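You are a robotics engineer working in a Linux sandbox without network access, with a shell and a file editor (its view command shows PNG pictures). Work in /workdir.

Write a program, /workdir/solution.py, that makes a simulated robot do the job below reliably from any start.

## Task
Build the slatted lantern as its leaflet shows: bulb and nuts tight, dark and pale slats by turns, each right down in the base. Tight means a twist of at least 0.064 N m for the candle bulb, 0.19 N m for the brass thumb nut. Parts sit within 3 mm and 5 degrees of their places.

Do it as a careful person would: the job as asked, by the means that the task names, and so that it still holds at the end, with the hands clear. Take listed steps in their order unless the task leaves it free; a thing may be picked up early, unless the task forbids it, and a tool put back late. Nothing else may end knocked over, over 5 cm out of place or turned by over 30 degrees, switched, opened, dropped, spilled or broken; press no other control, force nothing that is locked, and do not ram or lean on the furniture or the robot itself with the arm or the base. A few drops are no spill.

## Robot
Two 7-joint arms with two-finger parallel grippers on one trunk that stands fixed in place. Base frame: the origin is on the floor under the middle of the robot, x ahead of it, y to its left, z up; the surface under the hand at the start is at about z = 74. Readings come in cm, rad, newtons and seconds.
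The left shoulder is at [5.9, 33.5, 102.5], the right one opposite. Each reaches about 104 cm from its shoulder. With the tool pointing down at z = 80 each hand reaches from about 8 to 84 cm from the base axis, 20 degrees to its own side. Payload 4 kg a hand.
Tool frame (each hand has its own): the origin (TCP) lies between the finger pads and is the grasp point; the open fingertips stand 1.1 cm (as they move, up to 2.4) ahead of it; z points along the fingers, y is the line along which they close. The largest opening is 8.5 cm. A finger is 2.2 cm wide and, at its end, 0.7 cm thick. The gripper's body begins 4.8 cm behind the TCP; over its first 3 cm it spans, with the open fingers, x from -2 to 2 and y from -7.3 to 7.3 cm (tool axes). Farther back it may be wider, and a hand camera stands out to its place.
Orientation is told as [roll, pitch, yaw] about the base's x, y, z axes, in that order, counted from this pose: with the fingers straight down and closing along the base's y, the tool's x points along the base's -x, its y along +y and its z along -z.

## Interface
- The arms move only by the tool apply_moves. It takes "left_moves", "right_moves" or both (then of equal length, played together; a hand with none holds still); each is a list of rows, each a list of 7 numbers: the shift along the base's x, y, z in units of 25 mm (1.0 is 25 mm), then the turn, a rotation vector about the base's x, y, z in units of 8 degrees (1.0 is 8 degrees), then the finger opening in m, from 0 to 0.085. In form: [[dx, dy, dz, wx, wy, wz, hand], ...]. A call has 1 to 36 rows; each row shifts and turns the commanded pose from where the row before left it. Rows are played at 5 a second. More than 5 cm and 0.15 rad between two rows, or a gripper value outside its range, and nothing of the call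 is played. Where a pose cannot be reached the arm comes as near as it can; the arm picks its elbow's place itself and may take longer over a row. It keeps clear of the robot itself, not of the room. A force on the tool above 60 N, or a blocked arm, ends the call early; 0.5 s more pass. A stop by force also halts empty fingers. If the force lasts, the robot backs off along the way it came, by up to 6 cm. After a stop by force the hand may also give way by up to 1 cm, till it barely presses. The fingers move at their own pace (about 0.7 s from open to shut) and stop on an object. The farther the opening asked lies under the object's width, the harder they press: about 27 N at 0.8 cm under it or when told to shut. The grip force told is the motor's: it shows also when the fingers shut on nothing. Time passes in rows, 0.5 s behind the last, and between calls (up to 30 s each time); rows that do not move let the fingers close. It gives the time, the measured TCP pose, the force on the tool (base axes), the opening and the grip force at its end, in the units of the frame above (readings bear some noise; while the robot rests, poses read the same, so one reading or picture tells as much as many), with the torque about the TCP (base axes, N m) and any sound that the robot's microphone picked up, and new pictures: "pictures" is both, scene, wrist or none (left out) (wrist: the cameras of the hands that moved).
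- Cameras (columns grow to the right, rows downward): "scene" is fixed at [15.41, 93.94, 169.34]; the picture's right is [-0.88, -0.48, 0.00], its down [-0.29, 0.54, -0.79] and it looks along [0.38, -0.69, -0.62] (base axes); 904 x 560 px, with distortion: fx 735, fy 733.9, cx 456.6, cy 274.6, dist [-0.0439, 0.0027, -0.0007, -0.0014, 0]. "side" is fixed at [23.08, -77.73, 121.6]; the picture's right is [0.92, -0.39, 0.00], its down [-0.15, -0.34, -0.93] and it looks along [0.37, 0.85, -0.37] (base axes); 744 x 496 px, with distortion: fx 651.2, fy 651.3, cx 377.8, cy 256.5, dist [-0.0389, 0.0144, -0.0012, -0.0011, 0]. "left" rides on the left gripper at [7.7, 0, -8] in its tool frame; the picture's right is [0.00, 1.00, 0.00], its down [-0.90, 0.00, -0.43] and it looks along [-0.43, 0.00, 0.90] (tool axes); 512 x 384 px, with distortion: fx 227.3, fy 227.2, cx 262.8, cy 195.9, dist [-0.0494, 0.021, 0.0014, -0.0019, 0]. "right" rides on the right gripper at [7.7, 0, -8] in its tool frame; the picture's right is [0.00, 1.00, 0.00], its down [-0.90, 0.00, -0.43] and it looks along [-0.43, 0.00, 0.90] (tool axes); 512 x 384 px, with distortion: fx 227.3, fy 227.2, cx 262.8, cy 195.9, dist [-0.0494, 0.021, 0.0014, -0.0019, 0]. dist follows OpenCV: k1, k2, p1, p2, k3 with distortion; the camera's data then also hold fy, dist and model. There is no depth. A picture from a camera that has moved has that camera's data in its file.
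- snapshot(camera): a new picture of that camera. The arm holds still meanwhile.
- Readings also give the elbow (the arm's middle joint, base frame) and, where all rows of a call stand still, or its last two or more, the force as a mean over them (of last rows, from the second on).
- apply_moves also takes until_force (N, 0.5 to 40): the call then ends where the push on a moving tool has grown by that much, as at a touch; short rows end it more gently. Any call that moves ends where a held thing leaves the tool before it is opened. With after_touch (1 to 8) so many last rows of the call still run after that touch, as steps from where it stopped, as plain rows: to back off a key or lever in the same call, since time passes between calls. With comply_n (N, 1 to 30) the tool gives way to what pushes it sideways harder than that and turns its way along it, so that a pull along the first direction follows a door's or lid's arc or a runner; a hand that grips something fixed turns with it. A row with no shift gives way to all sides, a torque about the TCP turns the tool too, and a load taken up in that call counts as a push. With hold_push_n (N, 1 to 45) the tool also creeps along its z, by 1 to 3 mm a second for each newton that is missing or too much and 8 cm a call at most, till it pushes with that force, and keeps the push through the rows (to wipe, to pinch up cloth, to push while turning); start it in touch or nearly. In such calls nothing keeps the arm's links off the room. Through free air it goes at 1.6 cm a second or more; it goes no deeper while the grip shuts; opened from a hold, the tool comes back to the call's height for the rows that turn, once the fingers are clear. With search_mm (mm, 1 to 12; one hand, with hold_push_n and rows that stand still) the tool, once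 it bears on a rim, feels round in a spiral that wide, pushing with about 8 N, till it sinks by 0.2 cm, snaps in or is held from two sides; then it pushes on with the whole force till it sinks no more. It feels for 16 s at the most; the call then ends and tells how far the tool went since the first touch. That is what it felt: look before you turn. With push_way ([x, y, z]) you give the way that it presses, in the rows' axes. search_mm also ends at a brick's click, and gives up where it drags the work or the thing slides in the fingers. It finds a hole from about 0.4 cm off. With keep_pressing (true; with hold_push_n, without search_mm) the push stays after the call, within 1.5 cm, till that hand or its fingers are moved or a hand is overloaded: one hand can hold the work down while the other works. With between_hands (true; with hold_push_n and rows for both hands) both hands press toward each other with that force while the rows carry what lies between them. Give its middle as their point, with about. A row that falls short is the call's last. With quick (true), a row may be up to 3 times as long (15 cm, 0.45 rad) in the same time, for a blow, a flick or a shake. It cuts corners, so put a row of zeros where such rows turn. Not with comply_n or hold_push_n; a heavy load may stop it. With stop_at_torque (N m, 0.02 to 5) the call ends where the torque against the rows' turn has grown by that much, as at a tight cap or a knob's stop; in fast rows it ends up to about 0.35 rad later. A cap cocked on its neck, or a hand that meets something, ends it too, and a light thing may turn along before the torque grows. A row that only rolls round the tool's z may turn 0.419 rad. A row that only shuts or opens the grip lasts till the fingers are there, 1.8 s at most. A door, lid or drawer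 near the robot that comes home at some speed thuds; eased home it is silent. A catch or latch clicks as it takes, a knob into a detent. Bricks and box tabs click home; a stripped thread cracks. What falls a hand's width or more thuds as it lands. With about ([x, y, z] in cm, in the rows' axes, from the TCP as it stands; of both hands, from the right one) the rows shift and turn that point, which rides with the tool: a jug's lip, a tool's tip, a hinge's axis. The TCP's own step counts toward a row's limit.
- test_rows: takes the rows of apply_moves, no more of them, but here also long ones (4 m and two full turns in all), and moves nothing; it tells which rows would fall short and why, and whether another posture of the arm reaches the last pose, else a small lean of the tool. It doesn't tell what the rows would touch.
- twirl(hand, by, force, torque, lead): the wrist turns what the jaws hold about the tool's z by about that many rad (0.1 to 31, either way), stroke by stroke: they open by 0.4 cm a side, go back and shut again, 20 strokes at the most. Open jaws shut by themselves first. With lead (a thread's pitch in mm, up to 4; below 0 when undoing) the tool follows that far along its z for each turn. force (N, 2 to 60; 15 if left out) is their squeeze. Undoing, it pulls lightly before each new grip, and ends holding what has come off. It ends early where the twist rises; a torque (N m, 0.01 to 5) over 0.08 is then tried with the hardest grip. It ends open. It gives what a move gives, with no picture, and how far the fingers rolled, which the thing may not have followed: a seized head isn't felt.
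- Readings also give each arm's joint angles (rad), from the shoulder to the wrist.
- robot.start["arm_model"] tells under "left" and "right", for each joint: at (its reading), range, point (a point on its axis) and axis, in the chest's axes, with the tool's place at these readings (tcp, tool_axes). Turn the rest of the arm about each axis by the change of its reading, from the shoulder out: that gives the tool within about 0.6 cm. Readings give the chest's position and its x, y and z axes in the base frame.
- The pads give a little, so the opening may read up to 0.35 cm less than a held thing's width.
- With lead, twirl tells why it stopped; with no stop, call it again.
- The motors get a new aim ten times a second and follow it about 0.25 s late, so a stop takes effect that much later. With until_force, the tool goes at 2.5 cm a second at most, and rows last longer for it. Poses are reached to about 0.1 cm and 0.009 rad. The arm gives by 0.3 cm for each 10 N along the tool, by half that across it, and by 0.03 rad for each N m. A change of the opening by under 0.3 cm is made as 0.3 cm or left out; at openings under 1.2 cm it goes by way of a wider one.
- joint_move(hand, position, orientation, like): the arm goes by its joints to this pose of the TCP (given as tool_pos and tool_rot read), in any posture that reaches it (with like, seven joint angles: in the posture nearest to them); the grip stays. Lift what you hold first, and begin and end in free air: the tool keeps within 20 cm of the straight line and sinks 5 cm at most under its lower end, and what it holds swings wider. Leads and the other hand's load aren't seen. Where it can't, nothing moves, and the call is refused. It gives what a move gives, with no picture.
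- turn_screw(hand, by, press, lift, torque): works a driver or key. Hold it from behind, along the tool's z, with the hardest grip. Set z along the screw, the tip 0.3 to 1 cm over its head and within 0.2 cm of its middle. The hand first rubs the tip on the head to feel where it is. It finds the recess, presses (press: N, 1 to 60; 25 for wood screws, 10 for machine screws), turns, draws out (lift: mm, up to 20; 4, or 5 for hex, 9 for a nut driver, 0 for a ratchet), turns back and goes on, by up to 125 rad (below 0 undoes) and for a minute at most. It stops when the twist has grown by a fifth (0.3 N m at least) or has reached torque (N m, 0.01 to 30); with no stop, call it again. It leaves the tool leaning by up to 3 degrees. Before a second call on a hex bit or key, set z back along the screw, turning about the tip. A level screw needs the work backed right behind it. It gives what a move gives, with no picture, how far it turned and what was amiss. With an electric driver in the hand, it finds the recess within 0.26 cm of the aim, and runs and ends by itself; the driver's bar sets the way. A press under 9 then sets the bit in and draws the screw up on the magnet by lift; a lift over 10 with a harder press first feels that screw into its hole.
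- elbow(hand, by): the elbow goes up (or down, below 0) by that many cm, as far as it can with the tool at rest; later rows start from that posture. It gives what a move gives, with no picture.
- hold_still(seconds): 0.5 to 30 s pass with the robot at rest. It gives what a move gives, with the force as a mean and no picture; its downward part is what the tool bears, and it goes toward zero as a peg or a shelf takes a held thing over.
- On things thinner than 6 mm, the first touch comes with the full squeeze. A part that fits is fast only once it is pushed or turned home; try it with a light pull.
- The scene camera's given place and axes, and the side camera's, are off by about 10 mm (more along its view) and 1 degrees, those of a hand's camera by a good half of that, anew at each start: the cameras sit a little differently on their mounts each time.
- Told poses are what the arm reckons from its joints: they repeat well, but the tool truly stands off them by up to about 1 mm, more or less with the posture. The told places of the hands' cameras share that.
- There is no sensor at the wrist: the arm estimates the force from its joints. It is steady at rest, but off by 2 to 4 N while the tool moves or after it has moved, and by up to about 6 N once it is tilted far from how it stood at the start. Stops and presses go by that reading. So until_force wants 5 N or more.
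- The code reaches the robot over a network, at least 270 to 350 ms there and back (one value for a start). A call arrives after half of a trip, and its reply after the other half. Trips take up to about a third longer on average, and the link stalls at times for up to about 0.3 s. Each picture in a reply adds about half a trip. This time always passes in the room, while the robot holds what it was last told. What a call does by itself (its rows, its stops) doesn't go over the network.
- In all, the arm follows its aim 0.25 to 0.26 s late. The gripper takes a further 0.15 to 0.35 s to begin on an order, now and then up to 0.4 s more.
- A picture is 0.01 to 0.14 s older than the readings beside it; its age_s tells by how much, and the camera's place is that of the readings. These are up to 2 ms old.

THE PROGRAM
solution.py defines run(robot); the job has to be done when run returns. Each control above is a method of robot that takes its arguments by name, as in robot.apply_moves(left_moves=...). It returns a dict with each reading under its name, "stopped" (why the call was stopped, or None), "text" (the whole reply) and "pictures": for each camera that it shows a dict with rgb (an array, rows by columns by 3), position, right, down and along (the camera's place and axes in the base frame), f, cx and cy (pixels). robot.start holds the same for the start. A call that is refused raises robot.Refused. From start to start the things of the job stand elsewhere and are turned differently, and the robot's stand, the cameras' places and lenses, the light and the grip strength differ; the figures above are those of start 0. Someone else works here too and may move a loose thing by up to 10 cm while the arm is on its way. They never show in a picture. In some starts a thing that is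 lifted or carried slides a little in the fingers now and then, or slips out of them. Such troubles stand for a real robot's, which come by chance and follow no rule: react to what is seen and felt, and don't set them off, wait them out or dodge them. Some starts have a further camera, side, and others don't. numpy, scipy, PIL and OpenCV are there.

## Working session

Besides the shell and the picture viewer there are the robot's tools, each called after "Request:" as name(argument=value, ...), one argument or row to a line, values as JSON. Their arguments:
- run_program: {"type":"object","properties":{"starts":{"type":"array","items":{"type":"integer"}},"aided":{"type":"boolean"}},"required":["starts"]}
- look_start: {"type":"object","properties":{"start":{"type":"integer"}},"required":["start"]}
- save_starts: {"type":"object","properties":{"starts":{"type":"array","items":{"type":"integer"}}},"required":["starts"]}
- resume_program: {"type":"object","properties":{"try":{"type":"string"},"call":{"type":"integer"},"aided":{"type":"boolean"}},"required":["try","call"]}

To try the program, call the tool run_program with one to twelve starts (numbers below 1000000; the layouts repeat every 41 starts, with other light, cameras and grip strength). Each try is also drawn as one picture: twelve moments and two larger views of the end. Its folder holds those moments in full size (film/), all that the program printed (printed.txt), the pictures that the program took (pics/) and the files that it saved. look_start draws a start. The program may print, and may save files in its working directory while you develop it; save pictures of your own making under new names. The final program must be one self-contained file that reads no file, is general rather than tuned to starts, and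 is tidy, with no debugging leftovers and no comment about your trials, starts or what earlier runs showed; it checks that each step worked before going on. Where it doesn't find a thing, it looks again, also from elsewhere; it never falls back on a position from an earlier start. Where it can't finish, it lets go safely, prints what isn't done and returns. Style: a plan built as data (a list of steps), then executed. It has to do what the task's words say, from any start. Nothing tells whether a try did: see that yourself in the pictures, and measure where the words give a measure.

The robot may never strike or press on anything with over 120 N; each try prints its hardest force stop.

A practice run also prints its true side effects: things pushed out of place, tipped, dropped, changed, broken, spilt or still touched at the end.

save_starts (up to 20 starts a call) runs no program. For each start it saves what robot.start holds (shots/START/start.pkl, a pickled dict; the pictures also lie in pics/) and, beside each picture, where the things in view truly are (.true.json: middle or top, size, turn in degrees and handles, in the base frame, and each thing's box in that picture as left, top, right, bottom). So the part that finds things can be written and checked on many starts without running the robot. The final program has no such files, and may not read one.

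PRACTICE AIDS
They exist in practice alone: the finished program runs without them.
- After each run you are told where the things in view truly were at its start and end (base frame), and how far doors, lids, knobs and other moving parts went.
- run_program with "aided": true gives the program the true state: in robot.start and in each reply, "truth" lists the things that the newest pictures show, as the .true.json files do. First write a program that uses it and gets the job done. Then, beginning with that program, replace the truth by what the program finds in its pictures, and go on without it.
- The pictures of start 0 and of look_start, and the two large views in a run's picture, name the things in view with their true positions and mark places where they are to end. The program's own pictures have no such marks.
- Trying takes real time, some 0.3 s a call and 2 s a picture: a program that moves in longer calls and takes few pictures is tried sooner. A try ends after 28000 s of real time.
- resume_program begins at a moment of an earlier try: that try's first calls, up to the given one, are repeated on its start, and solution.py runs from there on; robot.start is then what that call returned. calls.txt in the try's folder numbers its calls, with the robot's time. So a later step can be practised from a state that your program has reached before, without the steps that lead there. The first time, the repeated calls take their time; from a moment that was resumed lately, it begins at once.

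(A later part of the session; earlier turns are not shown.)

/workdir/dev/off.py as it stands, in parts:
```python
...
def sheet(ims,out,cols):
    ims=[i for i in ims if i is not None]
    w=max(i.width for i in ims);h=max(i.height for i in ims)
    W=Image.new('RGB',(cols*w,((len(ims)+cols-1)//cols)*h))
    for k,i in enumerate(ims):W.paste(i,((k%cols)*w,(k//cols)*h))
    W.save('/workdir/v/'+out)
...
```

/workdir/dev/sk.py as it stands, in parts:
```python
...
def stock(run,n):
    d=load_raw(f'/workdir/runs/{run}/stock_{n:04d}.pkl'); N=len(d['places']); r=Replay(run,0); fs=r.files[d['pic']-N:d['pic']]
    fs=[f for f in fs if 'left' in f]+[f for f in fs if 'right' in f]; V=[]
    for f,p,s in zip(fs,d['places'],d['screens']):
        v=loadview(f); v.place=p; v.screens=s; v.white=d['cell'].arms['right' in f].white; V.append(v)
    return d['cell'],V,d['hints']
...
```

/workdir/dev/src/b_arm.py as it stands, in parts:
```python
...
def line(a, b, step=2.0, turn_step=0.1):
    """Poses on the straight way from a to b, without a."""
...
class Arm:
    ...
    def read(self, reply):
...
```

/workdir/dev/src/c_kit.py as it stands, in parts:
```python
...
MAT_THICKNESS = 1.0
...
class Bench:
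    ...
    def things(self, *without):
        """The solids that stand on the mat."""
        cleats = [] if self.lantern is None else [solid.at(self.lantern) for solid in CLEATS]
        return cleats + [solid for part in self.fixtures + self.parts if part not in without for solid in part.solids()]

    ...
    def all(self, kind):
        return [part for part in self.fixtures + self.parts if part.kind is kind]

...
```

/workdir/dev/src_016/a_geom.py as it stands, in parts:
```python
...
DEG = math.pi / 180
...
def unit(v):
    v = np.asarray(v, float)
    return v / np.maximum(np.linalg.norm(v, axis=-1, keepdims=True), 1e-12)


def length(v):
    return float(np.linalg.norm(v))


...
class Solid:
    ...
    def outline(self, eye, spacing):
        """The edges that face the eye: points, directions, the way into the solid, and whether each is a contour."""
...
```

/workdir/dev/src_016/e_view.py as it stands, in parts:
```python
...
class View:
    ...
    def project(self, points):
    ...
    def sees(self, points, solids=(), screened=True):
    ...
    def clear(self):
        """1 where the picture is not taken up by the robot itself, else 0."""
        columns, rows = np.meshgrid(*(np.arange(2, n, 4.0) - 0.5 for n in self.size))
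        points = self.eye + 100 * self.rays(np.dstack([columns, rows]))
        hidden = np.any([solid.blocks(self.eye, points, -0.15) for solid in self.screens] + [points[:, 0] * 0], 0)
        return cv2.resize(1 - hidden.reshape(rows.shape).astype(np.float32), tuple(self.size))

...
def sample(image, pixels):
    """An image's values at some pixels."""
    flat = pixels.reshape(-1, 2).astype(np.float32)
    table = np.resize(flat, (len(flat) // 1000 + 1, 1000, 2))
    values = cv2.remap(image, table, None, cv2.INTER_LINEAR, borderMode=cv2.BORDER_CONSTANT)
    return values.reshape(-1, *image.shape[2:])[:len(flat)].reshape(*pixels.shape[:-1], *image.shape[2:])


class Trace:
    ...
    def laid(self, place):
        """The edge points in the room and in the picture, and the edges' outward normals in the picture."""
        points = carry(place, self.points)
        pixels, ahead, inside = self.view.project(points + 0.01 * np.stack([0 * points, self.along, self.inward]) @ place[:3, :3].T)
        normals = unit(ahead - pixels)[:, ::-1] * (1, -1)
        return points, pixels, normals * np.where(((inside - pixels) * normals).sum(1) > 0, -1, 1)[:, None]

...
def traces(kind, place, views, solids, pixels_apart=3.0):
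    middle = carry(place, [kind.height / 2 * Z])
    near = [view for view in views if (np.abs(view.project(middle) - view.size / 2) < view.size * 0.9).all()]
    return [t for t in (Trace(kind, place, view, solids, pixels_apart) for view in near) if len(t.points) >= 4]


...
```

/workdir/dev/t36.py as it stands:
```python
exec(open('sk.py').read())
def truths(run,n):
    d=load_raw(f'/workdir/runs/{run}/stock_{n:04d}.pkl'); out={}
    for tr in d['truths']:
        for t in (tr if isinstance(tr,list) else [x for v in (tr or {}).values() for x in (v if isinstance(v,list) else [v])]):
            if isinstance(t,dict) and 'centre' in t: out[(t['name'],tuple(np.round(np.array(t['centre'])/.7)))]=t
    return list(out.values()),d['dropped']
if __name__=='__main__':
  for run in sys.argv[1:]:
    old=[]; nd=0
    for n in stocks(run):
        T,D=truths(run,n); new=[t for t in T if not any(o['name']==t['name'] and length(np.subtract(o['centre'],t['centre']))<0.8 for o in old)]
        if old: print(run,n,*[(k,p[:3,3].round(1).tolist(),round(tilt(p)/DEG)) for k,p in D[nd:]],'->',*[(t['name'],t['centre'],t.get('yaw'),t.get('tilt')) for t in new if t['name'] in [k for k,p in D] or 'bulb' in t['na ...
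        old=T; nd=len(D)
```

Request:
run_program(
  starts=[20,21,23,25],
  aided=true,
)

```text
start 20: the program ran to its end; ended at 698 s after 386 calls; force stops 0; side effects: none; picture: runs/019_start20/film.png
truly, at the start (base frame, cm): brass collar middle [75.7, 15.1, 75.9], turned 3.0 degrees; opal shade middle [67.7, 16.1, 80.7], turned -67.0 degrees; top frame middle [72.5, 33.0, 76.9], turned -90.0 degrees; corner sleeve middle [58.5, 40.0, 81.7], turned -90.0 degrees; corner sleeve middle [58.5, 34.5, 81.7], turned -90.0 degrees; corner sleeve middle [58.5, 29.0, 81.7], turned -90.0 degrees; corner sleeve middle [58.5, 23.5, 81.7], turned -90.0 degrees; dark slat middle [56.0, -21.3, 84.4], turned 0.0 degrees; pale slat middle [65.0, -26.3, 84.4], turned 0.0 degrees; dark slat middle [56.0, -31.3, 84.4], turned 0.0 degrees; pale slat middle [56.0, -26.3, 84.4], turned 0.0 degrees; dark slat middle [65.0, -36.3, 84.4], turned 0.0 degrees; pale slat middle [65.0, -21.3, 84.4], turned 0.0 degrees; dark slat middle [65.0, -31.3, 84.4], turned 0.0 degrees; pale slat middle [56.0, -36.3, 84.4], turned 0.0 degrees; candle bulb middle [61.5, -13.5, 79.8], turned -90.0 degrees
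truly, at the end (base frame, cm): brass collar middle [75.6, 15.0, 75.9], turned 2.0 degrees; opal shade middle [67.6, 14.7, 80.7], turned -65.0 degrees; top frame middle [72.5, 32.7, 76.9], turned -91.0 degrees; corner sleeve middle [62.2, 24.0, 75.9], turned -6.0 degrees; corner sleeve middle [58.5, 34.5, 81.7], turned -73.0 degrees; corner sleeve middle [58.5, 29.0, 81.7], turned -87.0 degrees; corner sleeve middle [61.3, 30.7, 75.9], turned -22.0 degrees; dark slat middle [56.0, -21.3, 84.4], turned 0.0 degrees; pale slat middle [65.0, -26.3, 84.4], turned 0.0 degrees; dark slat middle [56.0, -31.3, 84.4], turned 0.0 degrees; pale slat middle [56.0, -26.3, 84.4], turned 0.0 degrees; dark slat middle [65.0, -36.3, 84.4], turned 0.0 degrees; pale slat middle [65.0, -21.3, 84.4], turned 0.0 degrees; dark slat middle [65.0, -31.3, 84.4], turned 0.0 degrees; pale slat middle [56.0, -36.3, 84.4], turned 0.0 degrees; candle bulb middle [61.5, -13.5, 79.8], turned -96.0 degrees
collar over the socket the brass collar was dropped
shade into the collar the opal shade was dropped
sleeve onto the far left rod the corner sleeve was dropped
sleeve onto the far right rod the corner sleeve was dropped
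sleeve onto the near left rod the corner sleeve was dropped
sleeve onto the near right rod the corner sleeve was dropped
frame onto the rods the top frame was dropped
nut onto the near left rod the thumb nut was dropped
nut onto the near right rod the thumb nut was dropped
bulb into the socket the candle bulb was dropped
The lantern is built.
END call 386 t=697.2 real 812 pics 173

start 21: the program ran to its end; ended at 713 s after 392 calls; force stops 0; side effects: ln post0 on the floor; picture: runs/019_start21/film.png
truly, at the start (base frame, cm): brass collar middle [76.0, 12.0, 75.9], turned -90.0 degrees; opal shade middle [67.5, 15.1, 80.7], turned 136.0 degrees; top frame middle [72.5, 28.0, 76.9], turned -90.0 degrees; corner sleeve middle [58.5, 35.0, 81.7], turned -90.0 degrees; corner sleeve middle [58.5, 29.5, 81.7], turned -90.0 degrees; corner sleeve middle [58.5, 24.0, 81.7], turned -90.0 degrees; corner sleeve middle [58.5, 18.5, 81.7], turned -90.0 degrees; dark slat middle [56.0, -26.3, 84.4], turned 0.0 degrees; pale slat middle [65.0, -31.3, 84.4], turned 0.0 degrees; dark slat middle [56.0, -36.3, 84.4], turned 0.0 degrees; pale slat middle [56.0, -31.3, 84.4], turned 0.0 degrees; dark slat middle [65.0, -41.3, 84.4], turned 0.0 degrees; pale slat middle [65.0, -26.3, 84.4], turned 0.0 degrees; dark slat middle [65.0, -36.3, 84.4], turned 0.0 degrees; pale slat middle [56.0, -41.3, 84.4], turned 0.0 degrees; candle bulb middle [61.5, -18.5, 79.8], turned -90.0 degrees
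truly, at the end (base frame, cm): brass collar middle [76.0, 11.8, 75.9], turned -85.0 degrees; opal shade middle [74.8, 16.8, 77.7], turned 97.0 degrees; top frame middle [72.6, 28.0, 76.9], turned -90.0 degrees; corner sleeve middle [73.3, 82.7, 0.7], turned -134.0 degrees; corner sleeve middle [59.1, 37.4, 75.9], turned 21.0 degrees; corner sleeve middle [65.6, 7.1, 81.7], turned -144.0 degrees; corner sleeve middle [58.5, 18.5, 81.7], turned -90.0 degrees; dark slat middle [56.0, -26.3, 84.4], turned 0.0 degrees; pale slat middle [65.0, -31.3, 84.4], turned 0.0 degrees; dark slat middle [56.0, -36.3, 84.4], turned 0.0 degrees; pale slat middle [56.0, -31.3, 84.4], turned 0.0 degrees; dark slat middle [65.0, -41.3, 84.4], turned 0.0 degrees; pale slat middle [65.0, -26.3, 84.4], turned 0.0 degrees; dark slat middle [65.0, -36.3, 84.4], turned 0.0 degrees; pale slat middle [56.0, -41.3, 84.4], turned 0.0 degrees; candle bulb middle [66.8, -15.8, 77.0], turned 68.0 degrees
collar over the socket the brass collar was dropped
shade into the collar the opal shade was dropped
sleeve onto the far left rod the corner sleeve was dropped
sleeve onto the far right rod the corner sleeve was dropped
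sleeve onto the near left rod the corner sleeve was dropped
sleeve onto the near right rod the corner sleeve was dropped
frame onto the rods the top frame was dropped
nut onto the near left rod the thumb nut was dropped
nut onto the near right rod the thumb nut was dropped
bulb into the socket the candle bulb was dropped
The lantern is built.
END call 392 t=712.3 real 815 pics 175

start 23: the program ran to its end; ended at 706 s after 377 calls; force stops 0; side effects: none; picture: runs/019_start23/film.png
truly, at the start (base frame, cm): brass collar middle [76.0, 17.0, 75.9], turned -90.0 degrees; opal shade middle [52.2, 24.8, 80.7], turned 171.0 degrees; top frame middle [72.5, 33.0, 76.9], turned -90.0 degrees; corner sleeve middle [58.5, 40.0, 81.7], turned -90.0 degrees; corner sleeve middle [58.5, 34.5, 81.7], turned -90.0 degrees; corner sleeve middle [58.5, 29.0, 81.7], turned -90.0 degrees; corner sleeve middle [58.5, 23.5, 81.7], turned -90.0 degrees; dark slat middle [56.0, -21.3, 84.4], turned 0.0 degrees; pale slat middle [65.0, -26.3, 84.4], turned 0.0 degrees; dark slat middle [56.0, -31.3, 84.4], turned 0.0 degrees; pale slat middle [56.0, -26.3, 84.4], turned 0.0 degrees; dark slat middle [65.0, -36.3, 84.4], turned 0.0 degrees; pale slat middle [65.0, -21.3, 84.4], turned 0.0 degrees; dark slat middle [65.0, -31.3, 84.4], turned 0.0 degrees; pale slat middle [56.0, -36.3, 84.4], turned 0.0 degrees; candle bulb middle [64.5, -16.7, 79.5], turned 9.0 degrees
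truly, at the end (base frame, cm): brass collar middle [67.0, 1.0, 78.3], turned -94.0 degrees; opal shade middle [53.3, 24.6, 80.7], turned 168.0 degrees; top frame middle [64.3, 17.3, 78.6], turned 106.0 degrees; corner sleeve middle [58.5, 40.0, 81.7], turned -87.0 degrees; corner sleeve middle [58.5, 34.5, 81.7], turned -95.0 degrees; corner sleeve middle [60.4, 27.2, 75.9], turned -171.0 degrees; corner sleeve middle [58.3, 23.8, 81.8], turned -105.0 degrees; dark slat middle [56.0, -21.3, 84.4], turned 0.0 degrees; pale slat middle [65.0, -26.3, 84.4], turned 0.0 degrees; dark slat middle [56.0, -31.3, 84.4], turned 0.0 degrees; pale slat middle [56.0, -26.3, 84.4], turned 0.0 degrees; dark slat middle [65.0, -36.3, 84.4], turned 0.0 degrees; pale slat middle [65.0, -21.3, 84.4], turned 0.0 degrees; dark slat middle [65.0, -31.3, 84.4], turned 0.0 degrees; pale slat middle [56.0, -36.3, 84.4], turned 0.0 degrees; candle bulb middle [65.3, -14.7, 77.0], turned 174.0 degrees
collar over the socket the brass collar was dropped
shade into the collar the opal shade was dropped
sleeve onto the far left rod the corner sleeve was dropped
sleeve onto the far right rod the corner sleeve was dropped
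sleeve onto the near left rod the corner sleeve was dropped
sleeve onto the near right rod the corner sleeve was dropped
frame onto the rods the top frame was dropped
nut onto the near left rod the thumb nut is not where it was
nut onto the near right rod the thumb nut is not where it was
bulb into the socket the candle bulb was dropped
The lantern is built.
END call 377 t=704.4 real 836 pics 173

start 25: the program ran to its end; ended at 693 s after 389 calls; force stops 0; side effects: ln post3 on the floor; picture: runs/019_start25/film.png
truly, at the start (base frame, cm): brass collar middle [71.8, 14.3, 75.9], turned -41.0 degrees; opal shade middle [51.9, 19.0, 80.7], turned -107.0 degrees; top frame middle [72.5, 28.0, 76.9], turned -90.0 degrees; corner sleeve middle [58.5, 35.0, 81.7], turned -90.0 degrees; corner sleeve middle [58.5, 29.5, 81.7], turned -90.0 degrees; corner sleeve middle [58.5, 24.0, 81.7], turned -90.0 degrees; corner sleeve middle [58.5, 18.5, 81.7], turned -90.0 degrees; dark slat middle [56.0, -26.3, 84.4], turned 0.0 degrees; pale slat middle [65.0, -31.3, 84.4], turned 0.0 degrees; dark slat middle [56.0, -36.3, 84.4], turned 0.0 degrees; pale slat middle [56.0, -31.3, 84.4], turned 0.0 degrees; dark slat middle [65.0, -41.3, 84.4], turned 0.0 degrees; pale slat middle [65.0, -26.3, 84.4], turned 0.0 degrees; dark slat middle [65.0, -36.3, 84.4], turned 0.0 degrees; pale slat middle [56.0, -41.3, 84.4], turned 0.0 degrees; candle bulb middle [61.4, -22.0, 79.5], turned -91.0 degrees
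truly, at the end (base frame, cm): brass collar middle [70.1, 8.0, 75.9], turned -55.0 degrees; opal shade middle [63.3, 13.3, 77.7], turned 172.0 degrees; top frame middle [72.3, 28.5, 76.9], turned -90.0 degrees; corner sleeve middle [58.5, 34.9, 81.7], turned -122.0 degrees; corner sleeve middle [23.2, 4.2, 5.3], turned -74.0 degrees; corner sleeve middle [58.5, 24.0, 81.7], turned -135.0 degrees; corner sleeve middle [22.8, 10.9, 0.7], turned 51.0 degrees; dark slat middle [56.0, -26.3, 84.4], turned 0.0 degrees; pale slat middle [65.0, -31.3, 84.4], turned 0.0 degrees; dark slat middle [56.0, -36.3, 84.4], turned 0.0 degrees; pale slat middle [56.0, -31.3, 84.4], turned 0.0 degrees; dark slat middle [65.0, -41.3, 84.4], turned 0.0 degrees; pale slat middle [65.0, -26.3, 84.4], turned 0.0 degrees; dark slat middle [65.0, -36.3, 84.4], turned 0.0 degrees; pale slat middle [56.0, -41.3, 84.4], turned 0.0 degrees; candle bulb middle [59.3, -22.5, 77.0], turned -96.0 degrees
collar over the socket the brass collar was dropped
shade into the collar the opal shade was dropped
sleeve onto the far left rod the corner sleeve was dropped
sleeve onto the far right rod the corner sleeve was dropped
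sleeve onto the near left rod the corner sleeve was dropped
sleeve onto the near right rod the corner sleeve was dropped
frame onto the rods the top frame was dropped
nut onto the near left rod the thumb nut was dropped
nut onto the near right rod the thumb nut was dropped
bulb into the socket the candle bulb was dropped
The lantern is built.
END call 389 t=691.5 real 971 pics 174
```

```bash
cd /workdir/dev; export OMP_NUM_THREADS=1; python t36.py 019_start{20,21,23,25}; grep -h SOUND ../runs/019*/log.txt | cut -c1-150 | sed 's/SOUND [0-9]*//' | sort | uniq -c
```

```text
019_start20 58 ('brass collar', [75.8, 15.1, 79.8], 3) ->
019_start20 94 ('opal shade', [67.9, 15.8, 83.6], 2) -> ('opal shade', [67.6, 14.7, 80.7], -65.0, 0)
019_start20 130 ('corner sleeve', [58.7, 23.7, 80.7], 1) -> ('corner sleeve', [61.5, 30.6, 75.9], -22.0, 90)
019_start20 167 ('corner sleeve', [58.5, 28.8, 83.4], 1) ->
019_start20 203 ('corner sleeve', [58.5, 34.6, 80.7], 1) ->
019_start20 239 ('corner sleeve', [60.6, 18.6, 95.1], 3) -> ('corner sleeve', [62.2, 24.0, 75.9], -6.0, 90)
019_start20 275 ('top frame', [72.6, 32.9, 84.1], 3) ->
019_start20 312 ('thumb nut', [58.6, 8.8, 95.1], 6) ->
019_start20 348 ('thumb nut', [51.3, -9.0, 81.7], 4) ->
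019_start20 386 ('candle bulb', [61.7, -13.7, 91.1], 1) ->
019_start21 59 ('brass collar', [76.0, 11.8, 90.4], 6) ->
019_start21 95 ('opal shade', [67.6, 15.4, 82.9], 2) -> ('opal shade', [74.8, 16.8, 77.7], 97.0, 90)
019_start21 131 ('corner sleeve', [58.5, 18.4, 79.9], 1) ->
019_start21 169 ('corner sleeve', [65.4, 6.9, 95.3], 1) -> ('corner sleeve', [65.6, 7.1, 81.7], -144.0, 0)
019_start21 205 ('corner sleeve', [58.8, 29.8, 82.7], 2) -> ('corner sleeve', [59.1, 37.4, 75.9], 21.0, 90)
019_start21 241 ('corner sleeve', [58.2, 35.2, 82.6], 1) -> ('corner sleeve', [73.3, 82.7, 0.7], -134.0, 90)
019_start21 278 ('top frame', [72.6, 27.9, 81.4], 2) ->
019_start21 318 ('thumb nut', [61.1, 2.1, 94.9], 6) ->
019_start21 354 ('thumb nut', [55.7, -17.1, 81.9], 5) ->
019_start21 392 ('candle bulb', [62.0, -16.6, 95.1], 1) -> ('candle bulb', [66.8, -15.8, 77.0], 68.0, 98)
019_start23 64 ('brass collar', [67.1, 1.0, 92.7], 3) -> ('brass collar', [67.0, 1.0, 78.3], -94.0, 0)
019_start23 100 ('opal shade', [52.4, 24.6, 79.9], 1) -> ('opal shade', [53.3, 24.6, 80.7], 168.0, 0)
019_start23 134 ('corner sleeve', [58.5, 23.6, 82.6], 0) ->
019_start23 172 ('corner sleeve', [61.1, 23.0, 95.2], 0) -> ('corner sleeve', [61.1, 23.1, 81.7], -134.0, 0)
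019_start23 208 ('corner sleeve', [58.5, 34.9, 80.7], 1) ->
019_start23 244 ('corner sleeve', [58.8, 40.1, 79.8], 1) ->
019_start23 283 ('top frame', [68.8, 10.7, 95.6], 1) -> ('top frame', [64.3, 17.3, 78.6], 106.0, 157) ('corner sleeve', [60.4, 27.2, 75.9], -171.0, 90)
019_start23 312 ->
019_start23 339 ->
019_start23 377 ('candle bulb', [66.7, -6.9, 95.1], 6) -> ('candle bulb', [65.3, -14.7, 77.0], 174.0, 98)
019_start25 59 ('brass collar', [70.1, 8.1, 95.3], 3) -> ('brass collar', [70.0, 8.0, 75.9], -55.0, 0)
019_start25 95 ('opal shade', [52.4, 19.1, 82.9], 2) -> ('opal shade', [64.4, 14.0, 77.7], 8.0, 90)
019_start25 132 ('corner sleeve', [62.2, 14.4, 95.2], 0) -> ('opal shade', [63.3, 13.3, 77.7], 172.0, 90) ('corner sleeve', [23.8, 12.0, 0.7], -133.0, 90)
019_start25 169 ('corner sleeve', [58.5, 24.0, 81.7], 0) ->
019_start25 206 ('corner sleeve', [60.5, 6.7, 95.3], 2) -> ('corner sleeve', [23.2, 4.2, 5.3], -74.0, 90) ('corner sleeve', [22.8, 10.9, 0.7], 51.0, 90)
019_start25 242 ('corner sleeve', [58.8, 35.0, 83.5], 1) ->
019_start25 279 ('top frame', [72.5, 28.3, 91.5], 4) ->
019_start25 315 ('thumb nut', [54.1, -15.1, 80.8], 2) ->
019_start25 352 ('thumb nut', [77.3, -26.0, 80.8], 3) ->
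019_start25 389 ('candle bulb', [61.5, -22.4, 83.4], 4) -> ('candle bulb', [59.3, -22.5, 77.0], -96.0, 98)
     16      heard: thud
      2      heard: thud, thud
```

```bash
cd /workdir/dev; export OMP_NUM_THREADS=1; python -c "import cv2;print(cv2.__version__,cv2.createLineSegmentDetector())"; cat > lines.py <<'E'
@lru_cache(None)
def _lsd(): return cv2.createLineSegmentDetector(cv2.LSD_REFINE_STD, 0.8, 0.7, 1.0)

class Strokes:
    """The straight edges in a view that belong to nothing that is known."""

    def __init__(self, view, bench):
        self.view, known = view, np.zeros(view.clear.shape, np.uint8)
        pixels = [view.project(points[view.sees(points, bench.things())]) for points in bench.mat.outline(view.eye, 0.2)[:1]]
        pixels += [trace.laid(part.place)[1] for part in bench.fixtures + bench.parts
                   for trace in traces(part.kind, part.place, [view], bench.things(part), 1.5)]
        known[tuple(np.round(np.vstack(pixels)).astype(int).T[::-1])] = 1
        self.open = (1 - cv2.dilate(known, cv2.getStructuringElement(cv2.MORPH_ELLIPSE, (5, 5)))) * view.clear
        self.edges = np.dstack([view.edges * self.open[..., None], self.open])
        layers = view.tones[..., 0], 2 * view.tones[..., 2] + 100
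        found = [_lsd().detect(np.clip(layer, 0, 255).astype(np.uint8))[0] for layer in layers]
        ends = np.vstack([ends for ends in found if ends is not None]).reshape(-1, 2, 2)
        along = ends[:, :1] + np.linspace(0, 1, 9)[:, None] * (ends[:, 1:] - ends[:, :1])
        self.ends = ends[(np.linalg.norm(ends[:, 1] - ends[:, 0], axis=1) > 14) & (sample(self.open, along).mean(1) > 0.55)]
        self.rays = view.rays(self.ends.astype(float)).reshape(-1, 2, 3)

    def support(self, ends, radius):
        """The edge strength along the flanks of some rods, beside how much of them counts."""
        view = self.view
        points = ends[:, :1] + np.linspace(0.05, 0.95, 6)[:, None] * (ends[:, 1:] - ends[:, :1])
        aside = unit(np.cross(ends[:, 1] - ends[:, 0], ends[:, 0] - view.eye))[:, None]
        total = 0
        for side in {-radius, radius}:
            pixels = view.project(points + side * aside)
            x, y = unit(pixels[:, -1] - pixels[:, 0]).T
            found = sample(self.edges, pixels).mean(1)
            total = total + np.column_stack([found[:, 0] * (y * y - x * x) - 2 * found[:, 1] * x * y, found[:, 2]])
        return total


def support(strokes, ends, radius):
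    total = sum(each.support(ends, radius) for each in strokes)
    return total[:, 0] / (total[:, 1] + 3)


def straight_runs(strokes, bench, radius, longest):
    """The axes of rods with a radius (none for an edge) whose flanks two views show, the best supported first."""
    runs = []
    low, high = np.transpose([*bench.area, (bench.floor - MAT_THICKNESS, bench.floor + 22)])
    for (a, b), sides in product(combinations(strokes, 2), set(product((-radius, radius), repeat=2))):
        normals = [unit(np.cross(each.rays[:, 0], each.rays[:, 1])) for each in (a, b)]
        levels = [normal @ each.view.eye + side for normal, each, side in zip(normals, (a, b), sides)]
        i, j = np.nonzero(np.abs(normals[0] @ normals[1].T) < math.cos(15 * DEG))
        way = np.cross(normals[0][i], normals[1][j])
        foot = np.cross(levels[0][i, None] * normals[1][j] - levels[1][j, None] * normals[0][i], way) / (way * way).sum(1)[:, None]
        way, spans = unit(way), []
        for each, rays in (a, a.rays[i]), (b, b.rays[j]):
            slant, to_eye = (rays * way[:, None]).sum(2), each.view.eye - foot
            spans.append(np.sort(((to_eye * way).sum(1)[:, None] - slant * (rays * to_eye[:, None]).sum(2)) / (1.0001 - slant ** 2), 1))
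        span = np.column_stack([np.minimum(*spans)[:, 0], np.maximum(*spans)[:, 1]])
        ends = foot[:, None] + span[..., None] * way[:, None]
        shared, whole = np.minimum(*spans)[:, 1] - np.maximum(*spans)[:, 0], span[:, 1] - span[:, 0]
        runs.append(ends[(shared > 2) & (whole > 4) & (whole < longest + 1) & ((ends > low) & (ends < high)).all((1, 2))])
    runs = np.concatenate(runs)
    worth = support(strokes, runs, radius) * np.linalg.norm(runs[:, 1] - runs[:, 0], axis=1) ** 0.3
    runs = runs[np.argsort(-worth)]
    print('runs',len(runs))
    while len(runs):
        best = runs[0]
        yield best
        way = unit(best[1] - best[0])
        aside = np.linalg.norm(np.cross(runs - best[0], way), axis=2).max(1)
        runs = runs[(aside > 0.7) | (np.abs((runs.mean(1) - best.mean(0)) @ way) > 0.6 * longest)]
E
cat > t37.py <<'E'
exec(open('t36.py').read().split("if __name__")[0]); exec(open('lines.py').read())
run,n=sys.argv[1],int(sys.argv[2])
c,V,h=stock(run,n); b=c.bench; T,D=truths(run,n)
t=time.time(); S=[Strokes(v,b) for v in V]; print(time.time()-t,[len(s.ends) for s in S])
t=time.time(); R=list(islice(straight_runs(S,b,float(sys.argv[3]),17.7),12)); print(time.time()-t)
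for r in R: print(r.mean(0),'len %.1f'%length(r[1]-r[0]),unit(r[1]-r[0]),'%.2f'%support(S,r[None],float(sys.argv[3]))[0])
ims=[]
for s in S[7:13]:
    im=Image.fromarray(s.view.rgb); d=ImageDraw.Draw(im)
    for e in s.ends: d.line([*e[0],*e[1]],fill=(0,255,0))
    for r in R[:4]: d.line(list(s.view.project(r).ravel()),fill=(255,0,0))
    ims.append(im)
sheet(ims,'a.png',3)
E
python t37.py 018_start16 422 0
```

```text
4.12.0 < cv2.LineSegmentDetector 0x7f461d558c10>
1.264716625213623 [219, 249, 148, 175, 307, 277, 206, 213, 265, 282, 208, 264, 304, 204]
runs 12097
2.2431063652038574
[65.88 38.16 76.32] len 16.7 [-0.  1.  0.] 0.71
[65.87 38.06 75.53] len 16.8 [ 0.    1.   -0.01] 0.69
[77.97 38.23 76.1 ] len 16.9 [-0.01 -1.    0.03] 0.68
[66.87 38.02 76.4 ] len 17.0 [-0. -1.  0.] 0.67
[65.56 37.66 76.85] len 16.1 [ 0.01 -1.   -0.02] 0.68
[77.5  38.   76.61] len 16.4 [-0.01 -1.    0.02] 0.67
[78.87 38.14 76.29] len 17.2 [-0.   -1.    0.01] 0.66
[66.11 37.96 74.9 ] len 17.5 [ 0. -1. -0.] 0.64
[77.45 37.89 76.74] len 16.4 [ 0.02 -1.   -0.04] 0.66
[78.63 37.7  76.86] len 16.6 [ 0. -1. -0.] 0.64
[77.86 37.86 75.44] len 16.9 [ 0.  1. -0.] 0.64
[78.26 37.97 74.69] len 17.3 [-0.02 -1.    0.05] 0.63
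```

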